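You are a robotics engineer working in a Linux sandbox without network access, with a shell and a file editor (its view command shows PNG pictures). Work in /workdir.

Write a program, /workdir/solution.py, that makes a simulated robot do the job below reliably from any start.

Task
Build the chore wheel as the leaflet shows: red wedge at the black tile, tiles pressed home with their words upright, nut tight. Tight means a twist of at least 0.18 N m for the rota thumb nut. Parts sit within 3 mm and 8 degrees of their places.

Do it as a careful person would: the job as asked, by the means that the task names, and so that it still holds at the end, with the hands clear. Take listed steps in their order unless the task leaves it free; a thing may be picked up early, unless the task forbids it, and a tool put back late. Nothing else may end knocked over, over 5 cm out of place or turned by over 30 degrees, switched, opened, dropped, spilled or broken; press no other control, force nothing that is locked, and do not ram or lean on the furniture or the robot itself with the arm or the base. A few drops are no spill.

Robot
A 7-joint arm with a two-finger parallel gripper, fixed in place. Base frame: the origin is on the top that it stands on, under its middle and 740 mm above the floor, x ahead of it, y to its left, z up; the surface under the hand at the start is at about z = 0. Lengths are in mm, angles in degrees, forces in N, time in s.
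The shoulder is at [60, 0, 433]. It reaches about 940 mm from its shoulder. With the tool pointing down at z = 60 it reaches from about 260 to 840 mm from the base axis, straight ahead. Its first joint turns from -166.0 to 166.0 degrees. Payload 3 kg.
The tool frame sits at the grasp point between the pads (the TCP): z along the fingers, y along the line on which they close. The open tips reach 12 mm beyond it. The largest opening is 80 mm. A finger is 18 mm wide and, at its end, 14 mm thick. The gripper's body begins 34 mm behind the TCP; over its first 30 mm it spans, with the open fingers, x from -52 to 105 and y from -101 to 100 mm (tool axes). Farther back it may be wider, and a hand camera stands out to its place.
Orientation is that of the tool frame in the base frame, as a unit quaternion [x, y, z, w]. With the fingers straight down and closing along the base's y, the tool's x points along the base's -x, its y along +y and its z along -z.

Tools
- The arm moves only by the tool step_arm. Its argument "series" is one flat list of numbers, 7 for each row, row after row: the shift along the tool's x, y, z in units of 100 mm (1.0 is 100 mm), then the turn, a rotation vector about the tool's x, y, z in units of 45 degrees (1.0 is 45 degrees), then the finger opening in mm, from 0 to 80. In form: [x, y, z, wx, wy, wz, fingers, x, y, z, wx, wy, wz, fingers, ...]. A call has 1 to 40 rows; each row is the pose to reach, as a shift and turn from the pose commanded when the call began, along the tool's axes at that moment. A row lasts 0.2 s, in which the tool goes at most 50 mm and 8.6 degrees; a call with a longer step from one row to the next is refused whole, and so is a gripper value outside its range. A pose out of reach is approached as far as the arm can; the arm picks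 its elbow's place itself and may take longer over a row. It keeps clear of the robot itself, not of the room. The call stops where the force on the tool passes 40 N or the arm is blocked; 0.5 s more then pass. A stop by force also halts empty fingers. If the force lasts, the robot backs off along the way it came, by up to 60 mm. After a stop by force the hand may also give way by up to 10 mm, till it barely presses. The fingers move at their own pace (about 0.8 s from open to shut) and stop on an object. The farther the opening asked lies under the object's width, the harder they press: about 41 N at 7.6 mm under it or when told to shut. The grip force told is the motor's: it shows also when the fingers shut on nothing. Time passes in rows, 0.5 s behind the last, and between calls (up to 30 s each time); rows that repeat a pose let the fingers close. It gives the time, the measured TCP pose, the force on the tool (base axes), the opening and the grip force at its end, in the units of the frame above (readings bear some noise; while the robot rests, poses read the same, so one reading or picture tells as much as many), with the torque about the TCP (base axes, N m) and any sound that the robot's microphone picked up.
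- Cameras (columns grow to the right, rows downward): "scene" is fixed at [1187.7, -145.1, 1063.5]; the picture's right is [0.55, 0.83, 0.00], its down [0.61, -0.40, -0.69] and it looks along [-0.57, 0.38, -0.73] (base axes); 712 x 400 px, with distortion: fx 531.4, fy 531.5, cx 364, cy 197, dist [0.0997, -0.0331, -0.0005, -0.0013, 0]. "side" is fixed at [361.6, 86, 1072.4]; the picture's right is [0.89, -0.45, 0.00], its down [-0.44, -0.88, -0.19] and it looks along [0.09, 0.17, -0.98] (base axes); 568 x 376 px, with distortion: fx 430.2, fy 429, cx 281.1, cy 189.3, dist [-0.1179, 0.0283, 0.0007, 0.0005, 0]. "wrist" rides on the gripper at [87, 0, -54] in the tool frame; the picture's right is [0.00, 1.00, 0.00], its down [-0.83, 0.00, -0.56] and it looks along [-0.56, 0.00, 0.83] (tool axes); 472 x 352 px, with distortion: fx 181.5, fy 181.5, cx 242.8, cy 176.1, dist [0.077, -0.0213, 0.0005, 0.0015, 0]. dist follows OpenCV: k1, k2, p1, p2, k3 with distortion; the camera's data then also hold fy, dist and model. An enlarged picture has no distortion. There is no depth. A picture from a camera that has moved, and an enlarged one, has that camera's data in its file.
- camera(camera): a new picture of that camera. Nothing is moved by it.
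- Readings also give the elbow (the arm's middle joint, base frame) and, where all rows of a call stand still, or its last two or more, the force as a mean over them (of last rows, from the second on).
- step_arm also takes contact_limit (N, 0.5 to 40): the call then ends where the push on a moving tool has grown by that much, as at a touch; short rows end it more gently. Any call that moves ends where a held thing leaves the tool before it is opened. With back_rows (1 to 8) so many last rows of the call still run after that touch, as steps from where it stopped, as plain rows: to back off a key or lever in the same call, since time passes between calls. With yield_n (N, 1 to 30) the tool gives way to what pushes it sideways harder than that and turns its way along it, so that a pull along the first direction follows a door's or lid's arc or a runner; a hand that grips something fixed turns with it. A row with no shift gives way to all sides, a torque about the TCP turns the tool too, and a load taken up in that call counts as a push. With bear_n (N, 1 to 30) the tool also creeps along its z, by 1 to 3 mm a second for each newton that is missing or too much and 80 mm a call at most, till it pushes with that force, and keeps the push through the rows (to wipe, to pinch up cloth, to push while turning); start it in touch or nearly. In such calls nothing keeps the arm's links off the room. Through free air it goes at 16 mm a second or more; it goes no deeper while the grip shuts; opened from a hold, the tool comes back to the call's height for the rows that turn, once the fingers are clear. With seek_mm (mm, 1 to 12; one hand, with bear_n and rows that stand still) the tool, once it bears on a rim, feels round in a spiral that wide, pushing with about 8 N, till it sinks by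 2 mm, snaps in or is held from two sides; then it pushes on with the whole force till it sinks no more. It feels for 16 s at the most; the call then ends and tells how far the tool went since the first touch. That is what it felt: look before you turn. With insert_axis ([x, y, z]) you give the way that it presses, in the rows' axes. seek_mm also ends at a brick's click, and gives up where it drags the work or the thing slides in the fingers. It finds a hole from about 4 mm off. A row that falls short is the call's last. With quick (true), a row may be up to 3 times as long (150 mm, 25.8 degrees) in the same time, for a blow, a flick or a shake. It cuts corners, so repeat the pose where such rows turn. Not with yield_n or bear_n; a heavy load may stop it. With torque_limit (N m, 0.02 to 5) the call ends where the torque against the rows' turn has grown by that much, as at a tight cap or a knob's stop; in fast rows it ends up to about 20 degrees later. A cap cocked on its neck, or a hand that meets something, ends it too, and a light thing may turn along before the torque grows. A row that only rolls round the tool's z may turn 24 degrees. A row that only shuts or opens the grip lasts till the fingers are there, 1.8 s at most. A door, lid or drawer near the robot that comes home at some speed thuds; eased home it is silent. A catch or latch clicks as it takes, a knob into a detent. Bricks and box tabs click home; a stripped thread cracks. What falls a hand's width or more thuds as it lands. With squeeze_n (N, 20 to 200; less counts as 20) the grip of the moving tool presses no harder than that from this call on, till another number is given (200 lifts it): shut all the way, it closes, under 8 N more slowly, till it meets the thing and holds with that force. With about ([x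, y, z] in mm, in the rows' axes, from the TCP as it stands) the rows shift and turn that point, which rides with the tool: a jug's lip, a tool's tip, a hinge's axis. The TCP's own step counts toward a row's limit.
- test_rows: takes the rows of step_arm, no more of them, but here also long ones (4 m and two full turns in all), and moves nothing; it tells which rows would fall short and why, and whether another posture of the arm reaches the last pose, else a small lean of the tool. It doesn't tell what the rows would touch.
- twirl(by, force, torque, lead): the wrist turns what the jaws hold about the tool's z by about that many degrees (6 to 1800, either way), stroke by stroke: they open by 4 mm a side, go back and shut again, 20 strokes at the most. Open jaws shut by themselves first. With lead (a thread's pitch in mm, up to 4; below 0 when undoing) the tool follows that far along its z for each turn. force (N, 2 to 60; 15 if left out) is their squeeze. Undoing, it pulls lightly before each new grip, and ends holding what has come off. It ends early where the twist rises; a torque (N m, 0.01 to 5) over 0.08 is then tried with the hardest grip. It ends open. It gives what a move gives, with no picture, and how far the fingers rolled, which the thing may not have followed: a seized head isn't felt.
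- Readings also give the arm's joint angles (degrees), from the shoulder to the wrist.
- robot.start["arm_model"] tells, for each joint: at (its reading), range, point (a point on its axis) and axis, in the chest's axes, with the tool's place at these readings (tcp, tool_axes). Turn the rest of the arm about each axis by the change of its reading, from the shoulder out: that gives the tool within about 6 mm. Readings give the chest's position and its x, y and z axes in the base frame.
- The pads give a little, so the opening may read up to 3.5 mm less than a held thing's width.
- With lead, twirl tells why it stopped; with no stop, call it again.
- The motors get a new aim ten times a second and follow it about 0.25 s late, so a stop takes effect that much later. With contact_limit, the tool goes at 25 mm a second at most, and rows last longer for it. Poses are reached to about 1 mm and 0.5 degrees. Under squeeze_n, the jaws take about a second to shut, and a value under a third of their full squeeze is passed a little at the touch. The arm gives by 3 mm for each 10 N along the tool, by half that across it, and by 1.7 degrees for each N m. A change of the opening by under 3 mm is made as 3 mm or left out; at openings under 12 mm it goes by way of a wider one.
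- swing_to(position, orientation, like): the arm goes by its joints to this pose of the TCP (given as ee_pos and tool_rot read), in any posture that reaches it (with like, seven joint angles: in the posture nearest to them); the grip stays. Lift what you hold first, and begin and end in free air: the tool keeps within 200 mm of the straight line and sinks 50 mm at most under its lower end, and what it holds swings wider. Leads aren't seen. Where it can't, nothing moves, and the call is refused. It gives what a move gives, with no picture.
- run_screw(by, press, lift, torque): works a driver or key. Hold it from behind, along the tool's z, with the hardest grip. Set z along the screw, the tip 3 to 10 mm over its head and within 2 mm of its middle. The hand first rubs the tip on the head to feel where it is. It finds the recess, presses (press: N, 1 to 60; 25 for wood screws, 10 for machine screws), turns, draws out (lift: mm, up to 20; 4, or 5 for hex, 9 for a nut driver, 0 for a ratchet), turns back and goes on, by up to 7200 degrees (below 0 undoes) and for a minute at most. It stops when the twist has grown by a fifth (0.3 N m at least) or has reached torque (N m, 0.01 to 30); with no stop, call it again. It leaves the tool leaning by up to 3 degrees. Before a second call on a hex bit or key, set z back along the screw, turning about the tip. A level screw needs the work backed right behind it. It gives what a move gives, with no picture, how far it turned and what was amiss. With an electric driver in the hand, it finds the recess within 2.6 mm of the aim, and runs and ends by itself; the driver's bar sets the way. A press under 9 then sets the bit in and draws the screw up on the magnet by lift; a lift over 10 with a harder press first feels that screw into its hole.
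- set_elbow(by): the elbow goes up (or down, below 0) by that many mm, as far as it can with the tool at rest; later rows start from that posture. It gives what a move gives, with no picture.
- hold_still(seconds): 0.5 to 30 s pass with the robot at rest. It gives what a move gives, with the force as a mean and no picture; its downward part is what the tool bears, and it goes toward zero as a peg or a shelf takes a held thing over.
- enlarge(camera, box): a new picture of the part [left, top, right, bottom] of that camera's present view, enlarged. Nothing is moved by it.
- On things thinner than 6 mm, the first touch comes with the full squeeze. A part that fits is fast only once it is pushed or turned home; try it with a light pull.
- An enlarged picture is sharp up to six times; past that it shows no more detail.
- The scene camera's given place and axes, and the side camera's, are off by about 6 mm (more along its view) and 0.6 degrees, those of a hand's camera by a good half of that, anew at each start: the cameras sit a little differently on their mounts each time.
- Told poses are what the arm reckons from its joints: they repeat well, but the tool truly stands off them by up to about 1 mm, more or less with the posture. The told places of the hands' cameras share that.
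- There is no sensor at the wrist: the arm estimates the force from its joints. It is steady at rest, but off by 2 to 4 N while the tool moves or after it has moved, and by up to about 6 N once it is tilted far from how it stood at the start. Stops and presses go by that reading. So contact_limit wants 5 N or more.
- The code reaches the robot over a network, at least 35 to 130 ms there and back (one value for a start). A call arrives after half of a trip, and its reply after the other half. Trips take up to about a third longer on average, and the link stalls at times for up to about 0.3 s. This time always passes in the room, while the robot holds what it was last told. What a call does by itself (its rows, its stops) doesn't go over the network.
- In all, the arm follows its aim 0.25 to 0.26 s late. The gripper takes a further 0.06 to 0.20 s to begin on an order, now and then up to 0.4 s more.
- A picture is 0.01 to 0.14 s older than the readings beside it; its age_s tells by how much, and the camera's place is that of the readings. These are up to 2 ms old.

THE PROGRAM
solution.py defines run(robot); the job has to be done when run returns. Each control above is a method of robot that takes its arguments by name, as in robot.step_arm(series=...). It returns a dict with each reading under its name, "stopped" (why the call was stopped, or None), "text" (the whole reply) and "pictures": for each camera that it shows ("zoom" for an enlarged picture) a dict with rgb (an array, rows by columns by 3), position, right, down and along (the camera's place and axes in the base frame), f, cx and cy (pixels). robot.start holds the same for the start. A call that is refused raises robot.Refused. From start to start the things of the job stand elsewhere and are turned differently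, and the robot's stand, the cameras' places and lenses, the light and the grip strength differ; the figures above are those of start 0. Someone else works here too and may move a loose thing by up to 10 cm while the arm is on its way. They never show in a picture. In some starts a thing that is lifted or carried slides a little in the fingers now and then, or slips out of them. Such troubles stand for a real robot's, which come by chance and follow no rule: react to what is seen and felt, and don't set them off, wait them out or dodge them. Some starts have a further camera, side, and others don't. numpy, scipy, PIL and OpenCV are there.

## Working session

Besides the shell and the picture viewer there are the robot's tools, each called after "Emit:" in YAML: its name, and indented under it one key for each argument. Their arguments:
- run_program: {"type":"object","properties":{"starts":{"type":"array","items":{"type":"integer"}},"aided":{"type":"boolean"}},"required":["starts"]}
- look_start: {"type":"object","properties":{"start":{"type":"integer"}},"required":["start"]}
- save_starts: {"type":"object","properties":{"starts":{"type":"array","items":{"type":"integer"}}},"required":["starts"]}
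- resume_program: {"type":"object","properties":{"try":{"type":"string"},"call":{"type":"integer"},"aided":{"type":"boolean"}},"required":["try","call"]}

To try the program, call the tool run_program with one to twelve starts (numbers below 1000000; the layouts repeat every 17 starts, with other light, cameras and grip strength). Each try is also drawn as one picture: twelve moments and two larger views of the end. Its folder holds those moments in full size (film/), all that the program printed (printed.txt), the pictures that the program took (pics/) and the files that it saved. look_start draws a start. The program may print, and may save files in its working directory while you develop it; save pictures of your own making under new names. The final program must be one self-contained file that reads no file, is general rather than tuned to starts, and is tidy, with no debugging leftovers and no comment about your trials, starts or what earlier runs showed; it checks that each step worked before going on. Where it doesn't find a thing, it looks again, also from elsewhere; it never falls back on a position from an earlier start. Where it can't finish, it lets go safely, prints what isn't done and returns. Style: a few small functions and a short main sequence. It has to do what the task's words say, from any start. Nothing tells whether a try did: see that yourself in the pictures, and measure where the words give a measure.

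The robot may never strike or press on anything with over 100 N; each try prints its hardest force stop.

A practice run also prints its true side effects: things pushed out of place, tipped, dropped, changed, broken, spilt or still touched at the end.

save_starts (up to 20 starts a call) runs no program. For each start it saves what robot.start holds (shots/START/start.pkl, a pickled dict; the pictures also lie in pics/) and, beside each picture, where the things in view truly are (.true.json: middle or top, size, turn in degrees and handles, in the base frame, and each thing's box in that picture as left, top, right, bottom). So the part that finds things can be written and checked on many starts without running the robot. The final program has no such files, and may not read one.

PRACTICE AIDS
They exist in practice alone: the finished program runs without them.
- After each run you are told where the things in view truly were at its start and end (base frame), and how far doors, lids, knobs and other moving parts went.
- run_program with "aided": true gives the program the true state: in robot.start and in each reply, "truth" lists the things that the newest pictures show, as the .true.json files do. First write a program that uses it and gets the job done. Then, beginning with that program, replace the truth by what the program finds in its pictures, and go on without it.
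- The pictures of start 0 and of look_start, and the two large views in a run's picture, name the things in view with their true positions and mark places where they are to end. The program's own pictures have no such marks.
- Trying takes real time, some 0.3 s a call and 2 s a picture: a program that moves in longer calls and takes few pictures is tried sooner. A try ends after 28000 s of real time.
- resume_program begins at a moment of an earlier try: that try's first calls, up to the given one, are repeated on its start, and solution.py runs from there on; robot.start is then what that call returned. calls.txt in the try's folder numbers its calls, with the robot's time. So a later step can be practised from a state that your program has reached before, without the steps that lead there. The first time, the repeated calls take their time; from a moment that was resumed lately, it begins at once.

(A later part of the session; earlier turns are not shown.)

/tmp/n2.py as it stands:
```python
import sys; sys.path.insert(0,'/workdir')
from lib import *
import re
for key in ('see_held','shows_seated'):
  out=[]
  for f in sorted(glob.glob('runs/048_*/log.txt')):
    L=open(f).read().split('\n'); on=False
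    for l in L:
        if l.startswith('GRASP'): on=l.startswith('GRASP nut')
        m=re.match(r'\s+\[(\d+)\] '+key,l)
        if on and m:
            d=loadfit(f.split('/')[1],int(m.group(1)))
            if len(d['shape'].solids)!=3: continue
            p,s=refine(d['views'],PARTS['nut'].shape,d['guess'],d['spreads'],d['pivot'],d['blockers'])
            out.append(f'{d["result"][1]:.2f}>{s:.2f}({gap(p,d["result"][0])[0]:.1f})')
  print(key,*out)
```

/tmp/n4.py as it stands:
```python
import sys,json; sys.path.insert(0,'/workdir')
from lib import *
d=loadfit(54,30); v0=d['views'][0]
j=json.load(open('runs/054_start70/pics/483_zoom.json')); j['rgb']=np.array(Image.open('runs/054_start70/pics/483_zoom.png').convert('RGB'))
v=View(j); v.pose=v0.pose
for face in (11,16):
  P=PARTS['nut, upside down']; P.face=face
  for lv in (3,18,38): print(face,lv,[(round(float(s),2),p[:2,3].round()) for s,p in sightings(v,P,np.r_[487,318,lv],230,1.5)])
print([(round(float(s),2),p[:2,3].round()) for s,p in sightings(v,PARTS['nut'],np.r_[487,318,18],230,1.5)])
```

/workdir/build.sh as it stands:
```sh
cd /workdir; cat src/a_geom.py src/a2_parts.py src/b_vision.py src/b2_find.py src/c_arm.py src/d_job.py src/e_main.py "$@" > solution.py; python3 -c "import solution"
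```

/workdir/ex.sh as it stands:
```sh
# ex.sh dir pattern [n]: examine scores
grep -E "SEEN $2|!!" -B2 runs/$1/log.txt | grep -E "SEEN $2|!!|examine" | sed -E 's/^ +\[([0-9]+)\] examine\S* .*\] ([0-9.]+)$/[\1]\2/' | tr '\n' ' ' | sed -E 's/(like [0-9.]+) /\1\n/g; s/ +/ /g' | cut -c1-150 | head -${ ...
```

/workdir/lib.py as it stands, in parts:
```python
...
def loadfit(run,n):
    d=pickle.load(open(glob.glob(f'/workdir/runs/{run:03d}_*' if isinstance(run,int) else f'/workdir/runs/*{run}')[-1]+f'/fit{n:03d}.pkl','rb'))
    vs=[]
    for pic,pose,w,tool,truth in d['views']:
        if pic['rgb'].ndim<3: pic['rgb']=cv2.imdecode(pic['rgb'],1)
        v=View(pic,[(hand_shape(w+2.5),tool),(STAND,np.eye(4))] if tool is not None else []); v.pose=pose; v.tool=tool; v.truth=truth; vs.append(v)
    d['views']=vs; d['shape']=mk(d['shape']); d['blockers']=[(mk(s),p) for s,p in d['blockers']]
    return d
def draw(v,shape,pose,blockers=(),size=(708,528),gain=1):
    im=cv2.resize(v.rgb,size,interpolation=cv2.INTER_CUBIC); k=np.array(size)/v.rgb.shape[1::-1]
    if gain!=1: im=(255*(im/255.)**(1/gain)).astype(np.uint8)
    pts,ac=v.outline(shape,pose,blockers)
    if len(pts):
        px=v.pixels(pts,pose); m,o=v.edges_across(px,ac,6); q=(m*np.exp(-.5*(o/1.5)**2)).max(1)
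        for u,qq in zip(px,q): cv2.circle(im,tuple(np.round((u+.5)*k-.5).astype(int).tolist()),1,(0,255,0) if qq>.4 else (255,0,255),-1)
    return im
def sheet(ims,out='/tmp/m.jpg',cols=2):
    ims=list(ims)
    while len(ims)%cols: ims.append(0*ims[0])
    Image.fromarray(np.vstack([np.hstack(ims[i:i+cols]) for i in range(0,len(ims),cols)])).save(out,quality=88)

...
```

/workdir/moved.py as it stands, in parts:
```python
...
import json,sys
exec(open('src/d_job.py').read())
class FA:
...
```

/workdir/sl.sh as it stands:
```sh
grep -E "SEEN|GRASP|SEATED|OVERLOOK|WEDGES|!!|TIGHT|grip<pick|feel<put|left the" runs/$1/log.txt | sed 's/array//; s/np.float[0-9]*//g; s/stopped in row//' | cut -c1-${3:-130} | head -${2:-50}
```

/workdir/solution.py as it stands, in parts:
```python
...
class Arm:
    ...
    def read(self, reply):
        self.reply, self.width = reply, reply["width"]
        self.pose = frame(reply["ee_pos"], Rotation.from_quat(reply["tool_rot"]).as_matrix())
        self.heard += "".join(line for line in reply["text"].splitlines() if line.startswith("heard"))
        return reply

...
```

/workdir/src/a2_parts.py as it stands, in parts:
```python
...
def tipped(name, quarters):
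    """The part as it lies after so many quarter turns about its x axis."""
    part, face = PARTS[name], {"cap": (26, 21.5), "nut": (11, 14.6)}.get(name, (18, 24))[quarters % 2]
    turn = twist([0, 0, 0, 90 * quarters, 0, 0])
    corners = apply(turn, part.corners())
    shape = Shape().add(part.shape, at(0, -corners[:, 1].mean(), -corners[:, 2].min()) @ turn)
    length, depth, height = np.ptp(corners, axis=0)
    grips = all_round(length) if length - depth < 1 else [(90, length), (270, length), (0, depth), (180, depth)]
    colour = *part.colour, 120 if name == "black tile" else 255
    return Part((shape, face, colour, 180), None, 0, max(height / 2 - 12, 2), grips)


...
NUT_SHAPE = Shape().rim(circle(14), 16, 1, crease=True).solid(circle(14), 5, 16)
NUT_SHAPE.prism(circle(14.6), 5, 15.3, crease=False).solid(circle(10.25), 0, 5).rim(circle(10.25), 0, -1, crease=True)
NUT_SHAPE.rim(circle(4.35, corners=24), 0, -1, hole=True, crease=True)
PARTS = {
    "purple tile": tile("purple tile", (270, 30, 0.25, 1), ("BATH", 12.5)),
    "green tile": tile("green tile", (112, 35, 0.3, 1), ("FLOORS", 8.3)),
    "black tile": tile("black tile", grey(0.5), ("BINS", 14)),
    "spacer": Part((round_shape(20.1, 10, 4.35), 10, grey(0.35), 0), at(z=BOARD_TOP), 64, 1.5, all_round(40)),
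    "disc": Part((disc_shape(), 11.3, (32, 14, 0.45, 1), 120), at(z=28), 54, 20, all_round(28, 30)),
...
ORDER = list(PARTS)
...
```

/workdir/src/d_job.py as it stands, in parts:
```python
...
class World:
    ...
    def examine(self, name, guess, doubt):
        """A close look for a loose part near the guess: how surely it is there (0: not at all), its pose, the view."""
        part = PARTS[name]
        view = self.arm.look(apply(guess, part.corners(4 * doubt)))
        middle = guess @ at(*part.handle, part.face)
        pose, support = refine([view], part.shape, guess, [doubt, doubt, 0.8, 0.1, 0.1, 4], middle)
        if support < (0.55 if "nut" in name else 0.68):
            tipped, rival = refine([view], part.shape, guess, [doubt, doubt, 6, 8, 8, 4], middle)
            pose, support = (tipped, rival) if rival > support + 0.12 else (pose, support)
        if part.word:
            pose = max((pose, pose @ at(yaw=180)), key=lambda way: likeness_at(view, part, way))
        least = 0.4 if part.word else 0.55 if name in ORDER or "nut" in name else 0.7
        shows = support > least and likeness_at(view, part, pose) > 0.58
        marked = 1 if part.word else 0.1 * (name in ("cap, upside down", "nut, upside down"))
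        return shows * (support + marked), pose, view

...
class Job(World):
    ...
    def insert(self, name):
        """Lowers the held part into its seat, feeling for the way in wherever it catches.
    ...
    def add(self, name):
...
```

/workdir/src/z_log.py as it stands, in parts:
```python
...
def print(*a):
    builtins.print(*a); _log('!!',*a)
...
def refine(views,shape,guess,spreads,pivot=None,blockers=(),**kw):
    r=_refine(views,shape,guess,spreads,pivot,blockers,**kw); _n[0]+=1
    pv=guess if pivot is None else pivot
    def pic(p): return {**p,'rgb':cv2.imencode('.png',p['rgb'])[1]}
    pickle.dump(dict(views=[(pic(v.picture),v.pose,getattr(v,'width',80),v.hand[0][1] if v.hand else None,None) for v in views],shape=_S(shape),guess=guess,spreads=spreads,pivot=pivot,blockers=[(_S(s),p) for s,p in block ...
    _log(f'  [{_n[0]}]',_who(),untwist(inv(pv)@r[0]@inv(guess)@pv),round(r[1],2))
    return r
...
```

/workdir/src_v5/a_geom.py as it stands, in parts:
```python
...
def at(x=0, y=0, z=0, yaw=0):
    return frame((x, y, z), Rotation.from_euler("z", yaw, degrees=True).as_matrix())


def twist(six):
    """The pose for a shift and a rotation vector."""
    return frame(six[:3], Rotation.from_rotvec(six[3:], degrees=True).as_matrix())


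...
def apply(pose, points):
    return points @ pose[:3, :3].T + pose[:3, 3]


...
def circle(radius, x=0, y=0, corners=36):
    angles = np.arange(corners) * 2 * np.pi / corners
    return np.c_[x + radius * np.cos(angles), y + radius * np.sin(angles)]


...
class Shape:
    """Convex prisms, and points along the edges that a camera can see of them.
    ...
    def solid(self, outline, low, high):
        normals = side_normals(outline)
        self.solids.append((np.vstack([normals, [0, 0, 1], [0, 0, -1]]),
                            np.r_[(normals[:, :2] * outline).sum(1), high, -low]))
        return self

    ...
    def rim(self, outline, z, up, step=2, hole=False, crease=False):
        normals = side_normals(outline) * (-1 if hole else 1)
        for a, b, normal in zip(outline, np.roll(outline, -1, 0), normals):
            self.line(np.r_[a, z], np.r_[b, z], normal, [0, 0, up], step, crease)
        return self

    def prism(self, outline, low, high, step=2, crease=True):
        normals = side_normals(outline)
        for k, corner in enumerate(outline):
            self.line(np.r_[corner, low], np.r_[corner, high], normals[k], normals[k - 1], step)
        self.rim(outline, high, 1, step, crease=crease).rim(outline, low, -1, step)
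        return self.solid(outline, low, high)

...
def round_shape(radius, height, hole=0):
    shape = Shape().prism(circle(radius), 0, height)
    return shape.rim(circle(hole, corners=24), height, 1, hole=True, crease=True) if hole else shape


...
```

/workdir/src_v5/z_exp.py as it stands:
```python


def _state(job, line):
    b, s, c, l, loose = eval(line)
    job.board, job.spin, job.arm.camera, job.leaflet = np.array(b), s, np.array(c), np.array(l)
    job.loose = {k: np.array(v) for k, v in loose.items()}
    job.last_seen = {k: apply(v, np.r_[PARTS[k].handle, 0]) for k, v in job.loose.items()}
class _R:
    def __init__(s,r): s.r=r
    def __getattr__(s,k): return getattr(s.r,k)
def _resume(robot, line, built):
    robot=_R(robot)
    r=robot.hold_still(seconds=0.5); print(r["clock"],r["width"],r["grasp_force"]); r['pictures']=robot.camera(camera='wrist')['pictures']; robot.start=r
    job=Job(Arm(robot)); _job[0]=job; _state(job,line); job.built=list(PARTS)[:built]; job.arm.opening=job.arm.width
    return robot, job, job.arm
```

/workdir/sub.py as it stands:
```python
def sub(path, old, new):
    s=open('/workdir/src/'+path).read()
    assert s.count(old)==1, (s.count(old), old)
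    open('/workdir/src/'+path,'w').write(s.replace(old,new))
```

View /tmp/m.jpg

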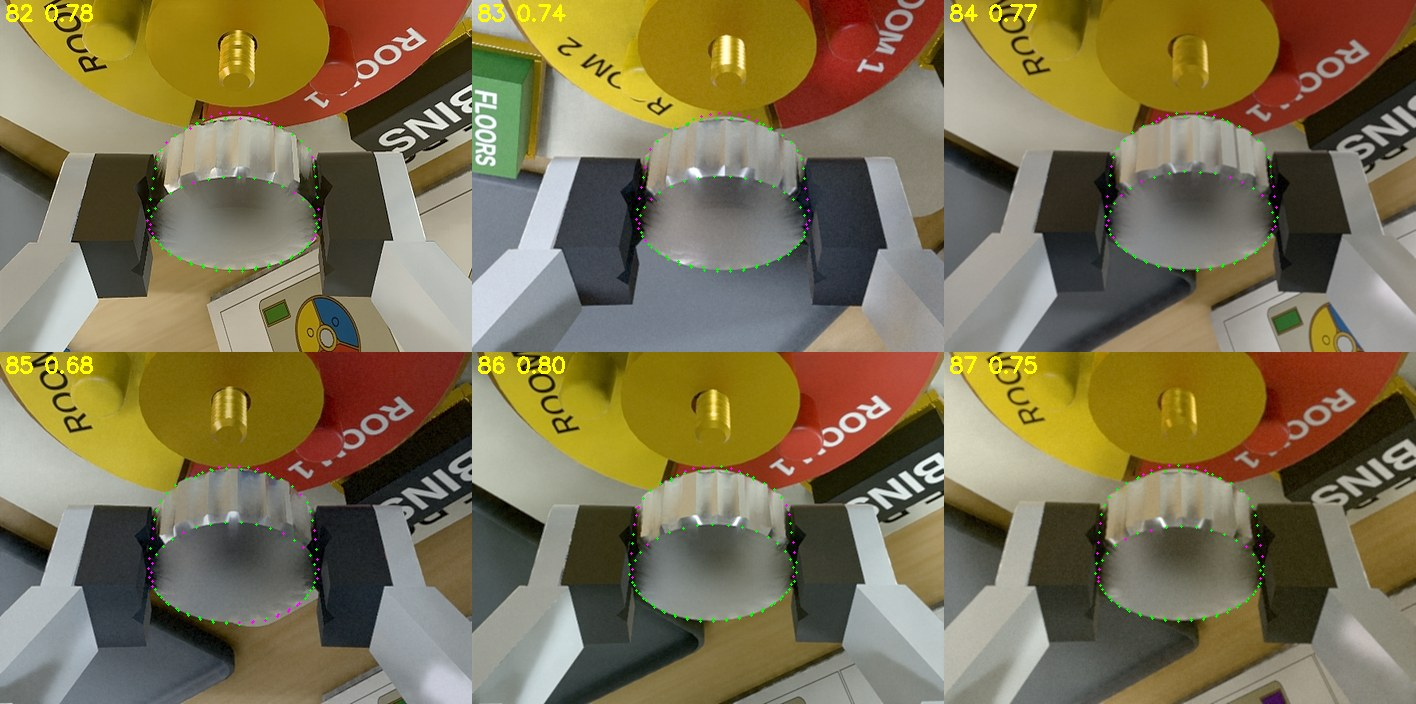

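```bash
cd /workdir && python3 - <<'E'
import sys; sys.path.insert(0,'/workdir')
from sub import sub
sub('a2_parts.py','''NUT_SHAPE.prism(circle(14.6), 5, 15.3, crease=False).solid(circle(10.25), 0, 5).rim(circle(10.25), 0, -1, crease=True)
NUT_SHAPE.rim(circle(4.35, corners=24), 0, -1, hole=True, crease=True)''',
'''NUT_SHAPE.prism(circle(14.6), 5, 15.3, crease=False).solid(circle(10.25), 0, 5)
NUT_SHAPE.rim(circle(10.25), 0, -1, hole=True, crease=True).rim(circle(4.35, corners=24), 0, -1, hole=True, crease=True)''')
sub('d_job.py','''least = 0.4 if part.word else 0.55 if name in ORDER or "nut" in name else 0.7''',
'''least = 0.4 if part.word else 0.55 if name in ORDER else 0.62 if "nut" in name else 0.7''')
E
python3 /tmp/n2.py; cat >> /tmp/n4.py <<'E'
P=PARTS['nut, upside down']
for g in (at(491,326,18),at(493,325,38),at(491,326,18,90)):
    for sp in ([2.5,2.5,.8,.1,.1,4],[2.5,2.5,6,8,8,4]):
        p,s=refine([v0],P.shape,g,sp,g@at(z=11)); print(p[:3,3],round(s,2))
for n in (24,25,27):
    d=loadfit(54,n); p,s=refine(d['views'],PARTS['nut, on its side'].shape,d['guess'],d['spreads'],d['pivot']); print(n,p[:3,3],round(s,2),d['result'][1])
    for f in ('nut','nut, upside down'):
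        g=at(*d['result'][0][:3,3]); print('   ',f,[round(refine(d['views'],PARTS[f].shape,g,sp,g@at(z=11))[1],2) for sp in ([2.5,2.5,.8,.1,.1,4],[2.5,2.5,6,8,8,4])])
E
python3 /tmp/n4.py | tail -15
```

```text
see_held 0.84>0.84(0.0) 0.83>0.84(0.2) 0.72>0.72(0.0) 0.72>0.73(0.6) 0.76>0.76(0.0) 0.77>0.77(0.0) 0.77>0.77(0.0) 0.77>0.77(0.0) 0.79>0.79(0.0) 0.80>0.80(0.0) 0.64>0.64(0.0) 0.67>0.67(0.0) 0.68>0.68(0.0) 0.70>0.70(0.0) 0.59>0.59(0.0) 0.59>0.59(0.0) 0.66>0.66(0.0) 0.67>0.67(0.0) 0.81>0.81(0.0) 0.82>0.82(0.0) 0.68>0.68(0.0) 0.69>0.69(0.0) 0.77>0.77(0.0) 0.76>0.76(0.0) 0.58>0.58(0.0) 0.59>0.59(0.0) 0.55>0.55(0.0) 0.61>0.61(0.0) 0.80>0.80(0.0) 0.81>0.81(0.0) 0.73>0.73(0.0) 0.72>0.72(0.0)
shows_seated 0.74>0.74(0.0) 0.76>0.76(0.0) 0.69>0.69(0.0) 0.69>0.69(0.0) 0.68>0.68(0.0) 0.73>0.73(0.0) 0.69>0.69(0.0) 0.72>0.72(0.0) 0.69>0.69(0.0) 0.71>0.71(0.0) 0.69>0.69(0.0) 0.69>0.69(0.0) 0.69>0.69(0.0) 0.65>0.65(0.0) 0.68>0.68(0.0) 0.69>0.69(0.0) 0.68>0.68(0.0) 0.70>0.70(0.0) 0.70>0.70(0.0) 0.69>0.69(0.0) 0.65>0.65(0.0) 0.71>0.71(0.0) 0.68>0.68(0.0)
[487.9  319.2   17.97] 0.78
[488.14 320.02  18.73] 0.81
[488.77 319.77  36.59] 0.57
[489.37 319.1   23.27] 0.74
[487.91 319.2   17.99] 0.78
[487.39 320.23  17.83] 0.81
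24 [281.11 331.85  19.48] 0.49 0.7872452588517784
    nut [np.float64(0.45), np.float64(0.68)]
    nut, upside down [np.float64(0.43), np.float64(0.65)]
25 [282.07 331.92  18.35] 0.77 0.7227285100166947
    nut [np.float64(0.32), np.float64(0.38)]
    nut, upside down [np.float64(0.44), np.float64(0.47)]
27 [484.34 318.9   18.87] 0.46 0.723721889553382
    nut [np.float64(0.31), np.float64(0.35)]
    nut, upside down [np.float64(0.41), np.float64(0.43)]
```

```bash
cd /workdir && python3 - <<'E'
import sys; sys.path.insert(0,'/workdir')
from sub import sub
sub('a2_parts.py','''    turn = twist([0, 0, 0, 90 * quarters, 0, 0])
    corners = apply(turn, part.corners())
    shape = Shape().add(part.shape, at(0, -corners[:, 1].mean(), -corners[:, 2].min()) @ turn)
    length, depth, height = np.ptp(corners, axis=0)
''','''    upright = round_shape(14.6, 11) if name == "nut" and quarters % 2 else part.shape
    turn = twist([0, 0, 0, 90 * quarters, 0, 0])
    points = apply(turn, upright.edges[:, :3])
    length, depth, height = np.ptp(points, axis=0)
    shape = Shape().add(upright, at(0, depth / 2 - points[:, 1].max(), -points[:, 2].min()) @ turn)
''')
E
cat > /tmp/n5.py <<'E'
import sys,json; sys.path.insert(0,'/workdir')
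from lib import *
ims=[]
for n in (24,25,27):
    d=loadfit(54,n); P=PARTS['nut, on its side']; p,s=refine(d['views'],P.shape,d['result'][0],[2.5,2.5,.8,.1,.1,4],d['pivot']); print(n,p[:3,3],round(s,2),d['result'][1])
    ims.append(draw(d['views'][0],P.shape,p,size=(472,352),gain=1.4))
sheet(ims,cols=3)
for k,P in PARTS.items():
    if ',' in k: print(k,P.corners().min(0),P.corners().max(0),P.face,P.tips,P.grips[0])
E
python3 /tmp/n5.py
```

```text
24 [284.21 332.96  18.57] 0.83 0.7872452588517784
25 [284.46 332.64  17.94] 0.79 0.7227285100166947
27 [486.76 322.74  19.5 ] 0.73 0.723721889553382
purple tile, upside down [-28. -12.   0.] [28. 12. 18.] 18 2 (90, np.float64(56.0))
purple tile, on its side [-28.  -9.   0.] [28.  9. 24.] 24 2 (90, np.float64(56.0))
green tile, upside down [-28. -12.   0.] [28. 12. 18.] 18 2 (90, np.float64(56.0))
green tile, on its side [-28.  -9.   0.] [28.  9. 24.] 24 2 (90, np.float64(56.0))
black tile, upside down [-28. -12.   0.] [28. 12. 18.] 18 2 (90, np.float64(56.0))
black tile, on its side [-28.  -9.   0.] [28.  9. 24.] 24 2 (90, np.float64(56.0))
cap, upside down [-21.5 -21.5   0. ] [21.5 21.5 26. ] 26 2 (0, np.float64(43.0))
cap, on its side [-21.5 -13.    0. ] [21.5 13.  43. ] 21.5 9.500000000000004 (90, np.float64(43.0))
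nut, upside down [-14.6 -14.6   0. ] [14.6 14.6 16. ] 11 2 (0, np.float64(29.2))
nut, on its side [-14.6  -5.5   0. ] [14.6  5.5 29.2] 14.6 2.6000000000000014 (90, np.float64(29.2))
```

View /tmp/m.jpg

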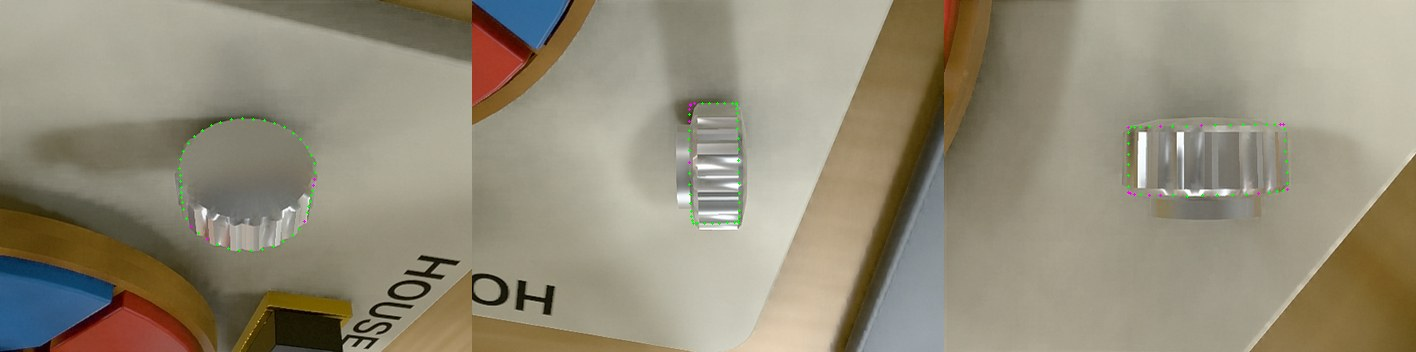

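```bash
cd /workdir && sh build.sh src/z_log.py src/z_exp.py src/z_e1.py && python3 -c "import ast;ast.parse(open('solution.py').read())"; sh sl.sh 048_start89 60 | grep -A14 "GRASP spacer" | head -30; grep -n -E "stopped|passed" runs/048_start89/log.txt | cut -c1-260
```

```text
GRASP spacer yaw 90 lean 42 40 [266.61  62.4   19.92  89.8 ] t 182.9
SEEN spacer (([182.86, 237.32,   4.4 ]), (-0.8), (0.0), (1.0))
    grip<pick [182.8 237.4  20.1] F [1.5, 0.5, 4.1] w 38.9 j [-15, 0, 37, -15] t 195.0 
    go<travel [-13.56   2.22  81.56  -0.1    0.03 -84.53] F [1.7, -2.8, 1.0] w 17.8 j [-26, 38, 72, 2] t 200.2  24: the held thing
!! spacer - it slipped out of the fingers
OVERLOOK [392.43 289.2    0.  ] True t 211.3
NOT SEATED spacer spin 0 t 228.2
OVERLOOK [379.38 291.5    0.  ] True t 233.9
SEEN spacer (([359.03, 296.42,  17.86]), (0.3), (0.0), (1.0))
GRASP spacer yaw 30 lean 42 40 [421.06  44.75  33.83  30.33] t 233.9
SEEN spacer (([359.14, 296.61,  17.93]), (-0.4), (0.0), (1.0))
!! spacer -  4: the force on the tool passed its limit at 45 N (the readings are from after the stop); the commanded pose is now t
OVERLOOK [392.39 289.08   0.  ] True t 250.5
NOT SEATED spacer spin 0 t 267.8
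OVERLOOK [359.14 296.61   0.  ] True t 273.5
SEEN spacer (([359.64, 296.64,  17.86]), (0.1), (0.0), (1.0))
GRASP spacer yaw 120 lean 42 40 [421.64  44.71  33.83 120.14] t 273.5
SEEN spacer (([358.79, 296.76,  17.58]), (0.2), (0.0), (1.0))
    grip<pick [359.  296.7  33.8] F [0.5, 2.7, 2.3] w 38.6 j [-30, -21, 32, -35] t 288.2 stops so far: 1, the hardest at 45 N
SEATED spacer spin 0 t 316.7
GRASP disc yaw 90 lean 0 28 [362.69  82.31  36.24  93.23] t 316.7
SEEN disc (([108.4 , 360.66,   4.17]), (3.2), (0.0), (1.0))
    grip<pick [108.1 361.1  36.2] F [-0.6, -0.3, 1.6] w 27.7 j [7, 30, -9, -36] t 331.7 stops so far: 1, the hardest at 45 N
SEATED disc spin 0 t 359.0
GRASP blue wedge yaw 90 lean 0 13 [655.85  28.65  27.69  90.1 ] t 359.0
SEEN blue wedge (([635.29, 315.52,   3.9 ]), (0.1), (0.0), (1.0))
    grip<pick [635.2 315.3  27.9] F [1.3, 0.4, 1.4] w 12.8 j [-14, 24, 31, -76] t 370.8 stops so far: 1, the hardest at 45 N
SEATED blue wedge spin -0.1 t 394.7
GRASP yellow wedge yaw 90 lean 0 13 [698.28  34.51  27.5   90.31] t 394.7
SEEN yellow wedge (([635.56, 396.13,   4.28]), (0.2), (0.1), (1.0))
45:    feel<insert [ 0.23  0.04  5.51  0.09  0.08 -0.33] F [-0.2, -0.5, 1.2] w 55.0 j [8, 22, -14, -65] t 103.0 stopped in row 5: touch
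46:    feel<insert [ 0.33  0.04  5.41  0.09  0.08 -0.33] F [0.1, 0.0, 0.9] w 55.0 j [8, 22, -14, -65] t 104.1 stopped in row 3: touch
49:    insert<fit_in [ 0.17 -0.66  0.89 -0.    0.26 -0.09] F [0.7, -1.9, 2.2] w 55.0 j [9, 22, -15, -64] t 106.5 the tool went since the first touch: [-0.5, -0.3, -4.5] | heard: snap | stopped in row 2: it sank and bears again, or is held from two sides; the c
71:    feel<insert [ 0.91  0.49  5.    0.22 -0.31 -0.21] F [0.8, 0.1, 2.6] w 55.0 j [-27, 5, 26, -54] t 139.2 stopped in row 6: touch
75:    press<fit_in [-0.22 -0.21  0.21  0.04 -0.12 -0.23] F [0.4, 0.7, 2.6] w 55.0 j [-26, 5, 25, -54] t 143.0 heard: snap | stopped in row 9: touch
94:    feel<insert [-0.15  0.64  2.05  0.31  0.14 -0.31] F [-0.3, -2.5, 0.9] w 55.0 j [-5, 17, 12, -52] t 174.8 stopped in row 7: touch
98:    press<fit_in [-0.52  0.43  0.13  1.34  0.08 -0.1 ] F [-2.1, -2.4, 2.2] w 55.0 j [-5, 16, 12, -52] t 178.3 heard: snap | stopped in row 9: touch
112:    go<travel [-13.56   2.22  81.56  -0.1    0.03 -84.53] F [1.7, -2.8, 1.0] w 17.8 j [-26, 38, 72, 2] t 200.2 stopped in row 24: the held thing left the tool; the commanded pose is now the measured one
131:    go<pick [376.8 306.7  91.7] F [0.2, -2.5, 2.3] w 51.0 j [-34, 33, 76, -12] t 240.6 stops so far: 1, the hardest at 45 N | stopped in row 4: the force on the tool passed its limit at 45 N (the readings are from after the stop); the commanded pose is now
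132:!! spacer - stopped in row 4: the force on the tool passed its limit at 45 N (the readings are from after the stop); the commanded pose is now the measured one
196:    feel<insert [ 0.42 -0.18 38.98  0.13  0.29 -0.41] F [0.2, -1.4, 2.4] w 27.9 j [-10, 30, 10, -71] t 346.0 stops so far: 1, the hardest at 45 N | stopped in row 16: touch
197:    feel<insert [ 0.42 -0.08 38.98  0.13  0.29 -0.25] F [-4.4, -5.2, 16.0] w 27.9 j [-10, 30, 10, -71] t 347.2 stops so far: 1, the hardest at 45 N | stopped in row 3: touch
200:    insert<fit_in [ 0.08  0.7  -0.33  0.31  0.1  -0.28] F [-1.4, 0.9, 2.3] w 27.9 j [-4, 32, 5, -73] t 353.1 the tool went since the first touch: [-0.3, 0.6, -39.4] | stops so far: 1, the hardest at 45 N | stopped in row 2: it sank and bears again, or is h
231:    feel<insert [-0.17  0.02  0.87 -0.04  0.28  0.32] F [-0.3, 0.4, 2.5] w 12.6 j [1, -18, 0, -157] t 388.1 stops so far: 1, the hardest at 45 N | stopped in row 8: touch
318:    feel<put_down [101.09  53.83 -26.88  -0.33  -0.16 -90.58] F [1.4, -2.4, 0.7] w 42.2 j [-28, 47, 90, 7] t 486.8 stops so far: 1, the hardest at 45 N | stopped in row 13: touch
319:    feel<put_down [101.37  54.2  -26.67   0.19   0.12 -90.55] F [1.6, -1.2, 0.0] w 42.2 j [-28, 47, 90, 7] t 488.1 stops so far: 1, the hardest at 45 N | stopped in row 4: touch
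343:    feel<insert [  0.15  -0.    20.06   0.44   0.33 -44.95] F [0.6, -0.4, 1.0] w 42.0 j [-15, 42, 12, -81] t 518.2 stops so far: 1, the hardest at 45 N | stopped in row 6: touch
344:    feel<insert [  0.35   0.32   7.56   0.44   0.33 -44.95] F [1.3, 2.5, -1.5] w 42.0 j [-12, 43, 10, -82] t 521.3 stops so far: 1, the hardest at 45 N | stopped in row 12: touch
345:    feel<insert [  0.35   0.22   7.56   0.44   0.33 -44.95] F [0.9, 2.4, 1.3] w 42.0 j [-12, 43, 10, -82] t 522.5 stops so far: 1, the hardest at 45 N | stopped in row 4: touch
377:    feel<put_down [100.74  54.89 -52.55   0.1    0.01 -75.59] F [0.7, -2.0, 1.0] w 28.8 j [-33, 52, 92, 5] t 560.8 stops so far: 1, the hardest at 45 N | stopped in row 14: touch
378:    feel<put_down [100.64  54.79 -52.65   0.1    0.01 -75.59] F [0.9, -2.2, 1.5] w 28.8 j [-33, 52, 92, 5] t 562.0 stops so far: 1, the hardest at 45 N | stopped in row 3: touch
400:    feel<insert [ -0.06  -0.1    7.22   0.02  -0.03 -74.77] F [-0.7, -1.8, 0.7] w 29.4 j [-33, 61, 21, -48] t 588.9 stops so far: 1, the hardest at 45 N | stopped in row 6: touch
406:    twirl<run_down<fit_in [391.9 287.9  86.2] F [0.8, -0.1, -0.1] w 44.7 j [8, -26, 8, -27] t 753.3 stops so far: 1, the hardest at 45 N | fingers rolled: 209.0 | strokes: 4 | stopped: the twist at the wrist rose to the torque asked for
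422:    twirl<tighten [392.7 287.6  86.7] F [1.1, -0.2, 1.0] w 45.8 j [-4, 17, 7, 3] t 787.1 stops so far: 1, the hardest at 45 N | fingers rolled: 2.0 | strokes: 2 | stopped: the twist at the wrist rose to the torque asked for
```

Emit:
resume_program:
  try: "041_start70"
  call: 285
  aided: true

```text
start 70: the program crashed; ended at 1146 s after 554 calls; force stops 0; side effects: none; picture: runs/055_start70/film.png
truly, at the start (base frame, mm): rota board middle [383.0, 291.0, 41.0], turned -4.0 degrees; nylon spacer middle [174.0, 244.0, 9.0], turned -177.0 degrees; rota disc middle [100.0, 368.0, 23.0], turned 3.0 degrees; hub cap middle [38.0, 238.0, 17.0], turned -177.0 degrees; red room wedge middle [632.0, 234.0, 17.0], turned 1.0 degrees; yellow room wedge middle [629.0, 395.0, 17.0], turned 1.0 degrees; blue room wedge middle [631.0, 314.0, 17.0], turned 1.0 degrees; rota thumb nut middle [106.0, 241.0, 12.0], turned -177.0 degrees; black bins tile middle [742.0, 230.0, 13.0], turned 91.0 degrees; green floors tile middle [739.0, 402.0, 13.0], turned 91.0 degrees; purple bath tile middle [741.0, 316.0, 13.0], turned 91.0 degrees; grey disc tray middle [102.0, 323.0, 6.0], turned 3.0 degrees; chore wheel leaflet middle [446.0, 587.0, 133.0], turned 2.0 degrees
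truly, at the end (base frame, mm): rota board middle [402.0, 286.0, 41.0], turned -2.0 degrees; rota disc middle [401.0, 266.0, 47.0], turned -2.0 degrees; hub cap middle [402.0, 266.0, 58.0], turned 135.0 degrees; red room wedge middle [403.0, 307.0, 46.0], turned -3.0 degrees; yellow room wedge middle [436.0, 245.0, 46.0], turned -122.0 degrees; blue room wedge middle [366.0, 248.0, 46.0], turned 118.0 degrees; rota thumb nut middle [542.0, 328.0, 24.0], turned 61.0 degrees; black bins tile middle [405.0, 363.0, 27.0], turned -2.0 degrees; green floors tile middle [510.0, 326.0, 37.0], turned -170.0 degrees; purple bath tile middle [305.0, 199.0, 27.0], turned -2.0 degrees; chore wheel leaflet middle [446.0, 587.0, 133.0], turned 2.0 degrees; hulled strawberry middle [550.0, 790.0, 187.0], turned 180.0 degrees; grey disc tray middle [102.0, 323.0, 6.0], turned 3.0 degrees; grey piece tray middle [671.0, 315.0, 6.0], turned 1.0 degrees
432.4 41.5 31.0
hover [-0.02 -1.03 24.89  0.27  0.07] aim [-0.02 -1.03 24.89] [1.7, 2.9, -0.2] None
[([381.0, 270.0, 58.0], 133.0, 0)]
put nut [([484.0, 320.0, 26.0], 103.0, 0)]
put nut, 0 [([484.0, 321.0, 26.0], 103.0, 0)]
put nut, 0 [([286.0, 332.0, 33.0], 102.0, 90)]
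put nut, 1 [([486.0, 317.0, 33.0], 101.0, 90)]
put nut, 1 [([486.0, 319.0, 26.0], 80.0, 180)]
put nut, upside down [([484.0, 320.0, 26.0], 42.0, 180)]
put nut, upside down [([484.0, 318.0, 33.0], 72.0, 90)]
nut - it is not where it was
nut - it was not found
nut - it is not where it was
nut - it is not where it was
put nut, on its side [([542.0, 328.0, 24.0], 61.0, 57)]
nut - it is not where it was
nut - it is not where it was
nut - there is no way to take hold of it
Traceback (most recent call last):
  File "solution.py", line 1472, in run
    job.keep_trying(job.stand_up,'nut'); P(truth(job,'nut'))
    ~~~~~~~~~~~~~~~^^^^^^^^^^^^^^^^^^^^
  File "solution.py", line 1334, in keep_trying
    raise Trouble("gave up")
<run_path>.Trouble: gave up
```

```bash
cd /workdir && sh sl.sh 055_start70 200 150 | grep -v "NOT SEEN" | sed -n '22,200p'
```

```text
    feel<put_down [484.3 319.4  32.2] F [3.5, -0.8, 0.1] w 29.2 j [-6, 20, 13, 11] t 576.8  14: touch
    feel<put_down [484.2 319.3  32.2] F [4.0, -0.5, -0.7] w 29.2 j [-6, 20, 13, 11] t 578.0  3: touch
GRASP nut, 1 yaw 90 lean 55 29.2 [533.85  36.91  34.95  11.62] t 586.9
SEEN nut, 1 [484.5 318.   18.5] -78 0 sure 0.75 like 1.00
    grip<pick [487.4 318.5  34.3] F [4.6, -0.8, -1.2] w 29.0 j [-3, 18, 94, 11] t 598.5 
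    feel<put_down [486.9 318.8  32.7] F [0.6, 3.6, 0.9] w 29.0 j [-23, 19, -2, 56] t 609.3  12: touch
    feel<put_down [486.7 318.7  32.7] F [-0.1, 4.2, 1.2] w 29.0 j [-23, 19, -2, 55] t 610.6  4: touch
SEEN nut, upside down [485.8 320.   18.4] -108 0 sure 0.98 like 1.00
OVERLOOK [485.78 319.98   0.  ] True t 628.7
SEEN nut [485.4 320.6  18.3] 0 0 sure 0.70 like 1.00
SEEN nut, upside down [485.3 320.1  17.9] 140 0 sure 0.88 like 1.00
GRASP nut, upside down yaw 90 lean 0 29.2 [532.33  36.97  31.86  50.  ] t 628.7
SEEN nut, upside down [485.3 320.   18.8] -40 0 sure 0.94 like 1.00
    grip<pick [485.4 320.1  32.8] F [2.1, 0.7, -0.8] w 29.5 j [0, 0, 12, -13] t 647.6 
    feel<put_down [484.1 320.4  32.6] F [2.2, 2.8, 0.9] w 29.5 j [-4, 13, 12, 16] t 657.5  14: touch
    feel<put_down [484.  320.4  32.6] F [1.6, 2.3, 1.3] w 29.5 j [-4, 13, 12, 16] t 658.7  3: touch
GRASP nut, upside down yaw 90 lean 55 29.2 [533.85  36.91  34.35  11.62] t 667.6
SEEN nut, upside down [484.1 320.5  18.4] -78 0 sure 0.87 like 1.00
    grip<pick [487.3 321.2  34.1] F [5.5, 1.2, -1.6] w 29.5 j [1, 15, 94, 13] t 679.2 
    feel<put_down [482.  321.4  40. ] F [0.3, 3.9, 1.5] w 29.5 j [-24, 13, -2, 61] t 690.4  13: touch
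    feel<put_down [481.9 321.3  39.9] F [0.8, 4.0, 1.4] w 29.5 j [-24, 13, -2, 61] t 691.8  4: touch
OVERLOOK [495.03 316.32   0.  ] True t 708.2
SEEN nut, on its side [493.8 205.6  38.4] 86 0 sure 0.67 like 1.00
GRASP nut, on its side yaw 90 lean 0 29.2 [480.1   25.36  52.97  -4.25] t 708.2
!! nut - it is not where it was
OVERLOOK [380.88 271.04   0.  ] True t 731.4
OVERLOOK [493.85 205.61   0.  ] True t 737.2
OVERLOOK [493.85 205.61   0.  ] True t 748.5
OVERLOOK [382.02 281.44   0.  ] True t 759.8
OVERLOOK [370.98 101.77   0.  ] True t 778.6
OVERLOOK [651.52 264.87   0.  ] True t 793.1
OVERLOOK [640.47  85.21   0.  ] True t 802.5
OVERLOOK [389.39 401.21   0.  ] True t 814.5
OVERLOOK [658.88 384.65   0.  ] True t 834.0
OVERLOOK [112.53 298.     0.  ] True t 846.3
OVERLOOK [101.49 118.34  -0.  ] False t 846.3
OVERLOOK [119.89 417.77   0.  ] True t 860.1
!! nut - it was not found
OVERLOOK [381.41 271.45   0.  ] True t 878.0
OVERLOOK [493.85 205.61   0.  ] True t 884.2
SEEN nut, on its side [493.6 195.3  24.4] 87 1 sure 0.70 like 1.00
SEEN nut, on its side [415.7 351.4  45.1] 84 6 sure 0.66 like 1.00
GRASP nut, on its side yaw -90 lean 20 29.2 [475.35  24.28  41.06  -3.37] t 884.2
!! nut - it is not where it was
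OVERLOOK [381.35 271.09   0.  ] True t 905.4
OVERLOOK [493.6  195.29   0.  ] True t 911.8
OVERLOOK [493.6  195.29   0.  ] True t 923.7
SEEN nut, on its side [456.2 197.5  30.6] 86 14 sure 0.67 like 1.00
GRASP nut, on its side yaw -90 lean 0 29.2 [439.87  26.76  44.81  -4.55] t 923.7
!! nut - it is not where it was
OVERLOOK [381.47 271.67   0.  ] True t 950.9
OVERLOOK [456.23 197.45   0.  ] True t 957.6
OVERLOOK [456.23 197.45   0.  ] True t 970.0
```

```bash
cd /workdir && awk '/t 691.8/{f=1} f' runs/055_start70/log.txt | grep -vE "^\s+\[[0-9]+\] examine" | grep -v "NOT SEEN" | cut -c1-170 | sed -n '34,75p'; awk '/t 708.2/{f=1} /t 731.4/{f=0} f' runs/055_start70/log.txt | grep -E "examine|SEEN" | sed -E 's/^ +\[([0-9]+)\] examine\S* .*\] ([0-9.]+)$/[\1]\2/' | tr '\n' ' ' | sed -E 's/(like [0-9.]+) /\1\n/g; s/ +/ /g' | cut -c1-120
```

```text
OVERLOOK [119.89 417.77   0.  ] True t 860.1
!! nut - it was not found
    back_out<recover [ 78.6 366.8 300.5] F [1.6, 3.5, 0.2] w 80.0 j [22, -40, 11, -106] t 867.0 
    unwind<recover [ 79.1 366.8 220.1] F [2.7, 0.8, -0.3] w 80.0 j [8, 2, 22, -2] t 872.1 
OVERLOOK [381.41 271.45   0.  ] True t 878.0
  [228] find_board<recover [ 2.45 -0.36 -0.07  0.02 -0.04 -0.45] 0.75
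  [229] see_wheel<find_board<recover [  0.24  -0.16   0.08   0.01   0.   -11.54] 0.58
  [230] see_wheel<find_board<recover [ 0.23 -0.15  0.08  0.01 -0.01 -4.8 ] 0.56
  [231] see_wheel<find_board<recover [  0.23  -0.05   0.1   -0.02  -0.01 -16.4 ] 0.56
  [232] see_wheel<find_board<recover [ 0.31 -0.18  0.09  0.01  0.02 14.96] 0.87
  [233] see_wheel<find_board<recover [ 0.31 -0.18  0.09  0.01  0.02 -0.01] 0.87
  [234] see_wheel<find_board<recover [  0.31  -0.18   0.09   0.     0.03 -14.98] 0.87
  [235] see_wheel<find_board<recover [ 0.31 -0.05  0.1  -0.01  0.   14.91] 0.56
  [236] see_wheel<find_board<recover [ 0.26 -0.17  0.08  0.01  0.    3.41] 0.58
  [237] see_wheel<find_board<recover [  0.24  -0.16   0.08   0.01   0.   -11.54] 0.58
BOARD [381.35 271.09   0.49] -3.4517736164407897 spin 0.2231767846884839
OVERLOOK [493.85 205.61   0.  ] True t 884.2
SEEN nut, on its side [493.6 195.3  24.4] 87 1 sure 0.70 like 1.00
SEEN nut, on its side [415.7 351.4  45.1] 84 6 sure 0.66 like 1.00
GRASP nut, on its side yaw -90 lean 20 29.2 [475.35  24.28  41.06  -3.37] t 884.2
!! nut - it is not where it was
    back_out<recover [492.6 195.9 109.8] F [2.8, 2.1, -0.3] w 80.0 j [-21, 30, 44, 4] t 896.9 
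    unwind<recover [493.3 195.3 164.7] F [3.6, 2.0, -0.4] w 80.0 j [-1, 1, 20, -1] t 900.4 
OVERLOOK [381.35 271.09   0.  ] True t 905.4
  [254] find_board<recover [ 0.1  -1.92 -0.17 -0.01 -0.04 -0.48] 0.73
  [255] see_wheel<find_board<recover [ 0.31 -0.08  0.07 -0.01 -0.01 -7.71] 0.55
  [256] see_wheel<find_board<recover [ 0.3  -0.06  0.07 -0.01 -0.01 -1.31] 0.54
  [257] see_wheel<find_board<recover [  0.3   -0.06   0.07  -0.01  -0.01 -16.24] 0.55
  [258] see_wheel<find_board<recover [ 0.38 -0.23  0.06  0.02  0.02 15.07] 0.85
  [259] see_wheel<find_board<recover [ 0.38 -0.24  0.05  0.02  0.02  0.1 ] 0.85
  [260] see_wheel<find_board<recover [  0.38  -0.24   0.05   0.02   0.03 -14.87] 0.85
  [261] see_wheel<find_board<recover [ 0.36 -0.01  0.09 -0.02 -0.   14.87] 0.53
  [262] see_wheel<find_board<recover [ 0.32 -0.21  0.05  0.02 -0.    3.49] 0.56
  [263] see_wheel<find_board<recover [ 0.31 -0.08  0.07 -0.01 -0.01 -7.71] 0.55
BOARD [381.47 271.67   0.49] -3.483559869909345 spin 0.32502031376672547
OVERLOOK [493.6  195.29   0.  ] True t 911.8
OVERLOOK [493.6  195.29   0.  ] True t 923.7
SEEN nut, on its side [456.2 197.5  30.6] 86 14 sure 0.67 like 1.00
GRASP nut, on its side yaw -90 lean 0 29.2 [439.87  26.76  44.81  -4.55] t 923.7
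!! nut - it is not where it was
    back_out<recover [452.5 198.  110.1] F [0.9, 5.2, -0.2] w 80.0 j [-11, -82, 2, 107] t 941.1 
    unwind<recover [453.2 197.8 164.9] F [2.4, 2.9, 0.3] w 80.0 j [5, -4, 16, 3] t 945.8 
[53]0.28 [54]0.31 NOT SEEN nut [487. 324.6 18.1] -2 0 sure 0.00 like 1.00
[55]0.51 [56]0.55 NOT SEEN nut [411.6 364.2 37.5] 2 0 sure 0.00 like 1.00
[57]0.49 [58]0.54 NOT SEEN nut [379.8 366.4 37.3] 1 0 sure 0.00 like 1.00
[59]0.42 [60]0.43 NOT SEEN nut, upside down [485.9 323.6 18.1] 55 0 sure 0.00 like 1.00
[61]0.43 [62]0.48 NOT SEEN nut, upside down [408.8 365.6 38.2] 174 0 sure 0.00 like 1.00
[63]0.39 [64]0.43 NOT SEEN nut, upside down [377.2 367.6 38.1] 90 0 sure 0.00 like 1.00
[65]0.56 NOT SEEN nut, on its side [373.7 396.4 17.4] 87 0 sure 0.00 like 1.00
[66]0.57 NOT SEEN nut, on its side [397.6 394.7 18.2] 85 0 sure 0.00 like 1.00
[67]0.67 SEEN nut, on its side [493.8 205.6 38.4] 86 0 sure 0.67 like 1.00
[68]0.45 [69]0.46 NOT SEEN nut, on its side [403.9 390. 37.8] 86 0 sure 0.00 like 1.00
[70]0.53 [71]0.59 NOT SEEN nut, on its side [402.3 364.7 36.4] 86 0 sure 0.00 like 1.00
[72]0.22 [73]0.31 NOT SEEN nut, on its side [494.6 203.4 39.5] -96 0 sure 0.00 like 1.00
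```

View /workdir/runs/055_start70/film.png

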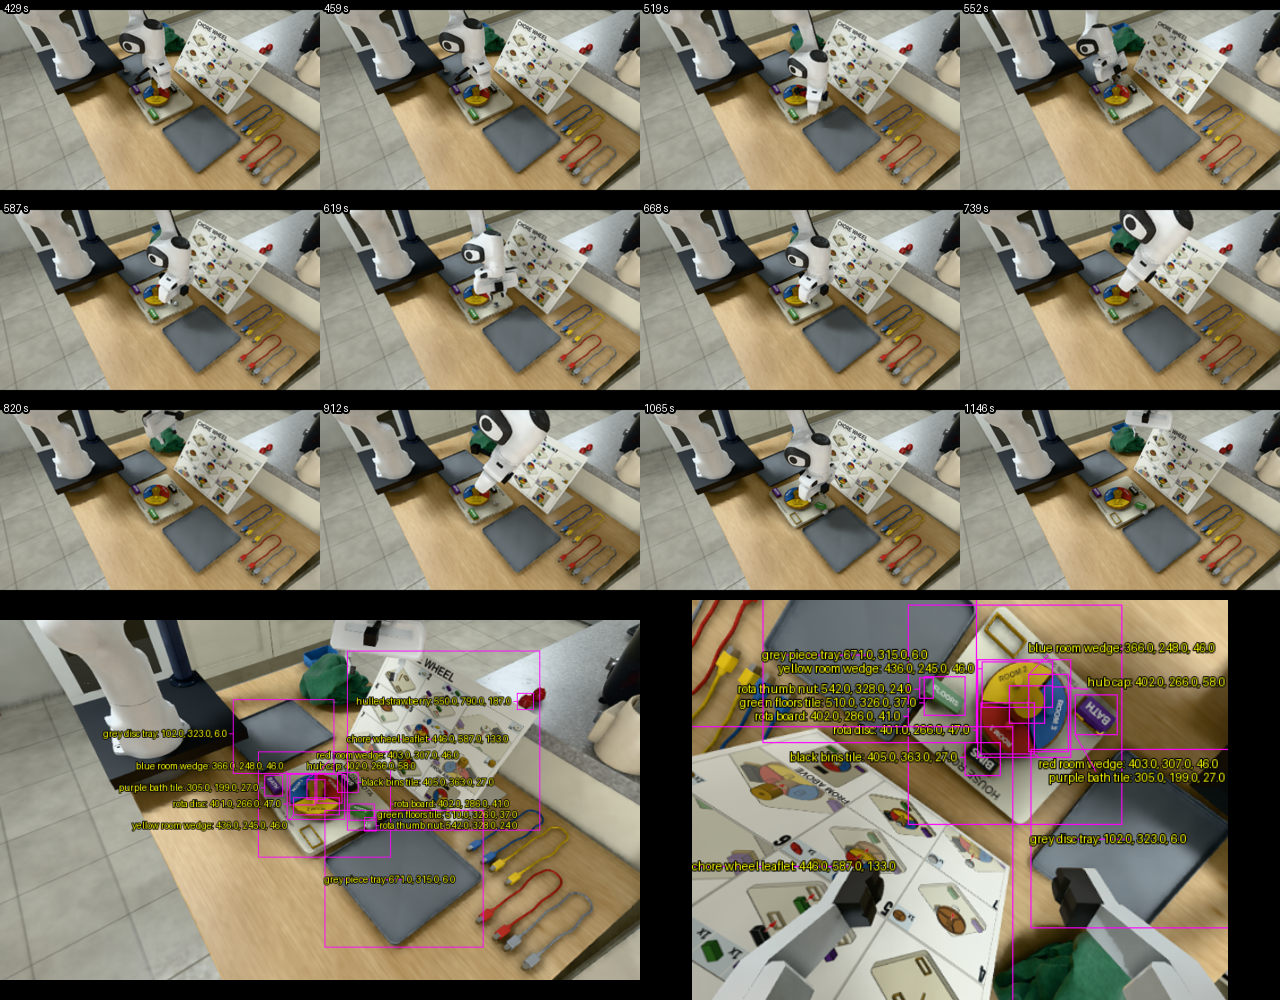

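```bash
cd /workdir && python3 - <<'E'
import sys; sys.path.insert(0,'/workdir')
from sub import sub
sub('a2_parts.py','''    upright = round_shape(14.6, 11) if name == "nut" and quarters % 2 else part.shape
    turn = twist([0, 0, 0, 90 * quarters, 0, 0])
    points = apply(turn, upright.edges[:, :3])
    length, depth, height = np.ptp(points, axis=0)
    shape = Shape().add(upright, at(0, depth / 2 - points[:, 1].max(), -points[:, 2].min()) @ turn)
''','''    turn = twist([0, 0, 0, 90 * quarters, 0, 0])
    corners = apply(turn, part.corners())
    shape = Shape().add(part.shape, at(0, -corners[:, 1].mean(), -corners[:, 2].min()) @ turn)
    length, depth, height = np.ptp(corners, axis=0)
''')
E
cat > /tmp/n5.py <<'E'
import sys,json,re; sys.path.insert(0,'/workdir')
from lib import *
import lib
def nut(kind):
    s=Shape().rim(circle(14),16,1,crease=True).solid(circle(14),5,16).prism(circle(14.6),5,15.3,crease=False)
    if kind==0: s.solid(circle(10.25),0,5).rim(circle(10.25),0,-1,hole=True,crease=True)
    if kind==1: s.prism(circle(10.25),0,5).rim(circle(10.25),0,-1,hole=True,crease=True)
    s.rim(circle(4.35,corners=24),0,-1,hole=True,crease=True); return s
for kind in (0,1):
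    PARTS['nut'].shape=nut(kind); P=tipped('nut',3); out=[]
    for r,n,t in ((54,24,180),(54,25,180),(54,27,180)):
        d=loadfit(r,n); p,s=refine(d['views'],P.shape,d['result'][0]@at(yaw=t),[2.5,2.5,.8,.1,.1,4],d['pivot']); out.append(round(s,2))
    d=loadfit(55,53); g=at(484,318,18.2,72+90)
    out.append([round(refine(d['views'],P.shape,at(484,318,18.2,y),[4,4,.8,.1,.1,4],at(484,318,33))[1],2) for y in (72,252,-108+90,162)])
    L=open('runs/055_start70/log.txt').read().split('\n'); fp=[]
    for i,l in enumerate(L):
        if 'SEEN nut, on its side' in l:
            m=re.match(r'\s+\[(\d+)\] examine',L[i-1]); d=loadfit(55,int(m.group(1)))
            if d['result'][1]>.58: fp.append('%.2f>%.2f'%(d['result'][1],max(refine(d['views'],P.shape,d['guess']@at(yaw=y),d['spreads'],d['pivot'])[1] for y in (0,180))))
    print(kind,out,*fp)
E
python3 /tmp/n5.py
```

```text
0 [np.float64(0.79), np.float64(0.77), np.float64(0.71), [np.float64(0.61), np.float64(0.66), np.float64(0.41), np.float64(0.46)]] 0.60>0.45 0.60>0.53 0.67>0.60 0.59>0.53 0.70>0.71 0.66>0.51 0.62>0.57 0.67>0.47 0.69>0.61 0.68>0.64 0.59>0.43 0.61>0.57 0.58>0.48 0.63>0.54 0.63>0.67 0.62>0.58
1 [np.float64(0.79), np.float64(0.71), np.float64(0.71), [np.float64(0.58), np.float64(0.62), np.float64(0.37), np.float64(0.48)]] 0.60>0.38 0.60>0.54 0.67>0.52 0.59>0.48 0.70>0.52 0.66>0.50 0.62>0.46 0.67>0.37 0.69>0.57 0.68>0.59 0.59>0.39 0.61>0.51 0.58>0.67 0.63>0.46 0.63>0.64 0.62>0.57
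```

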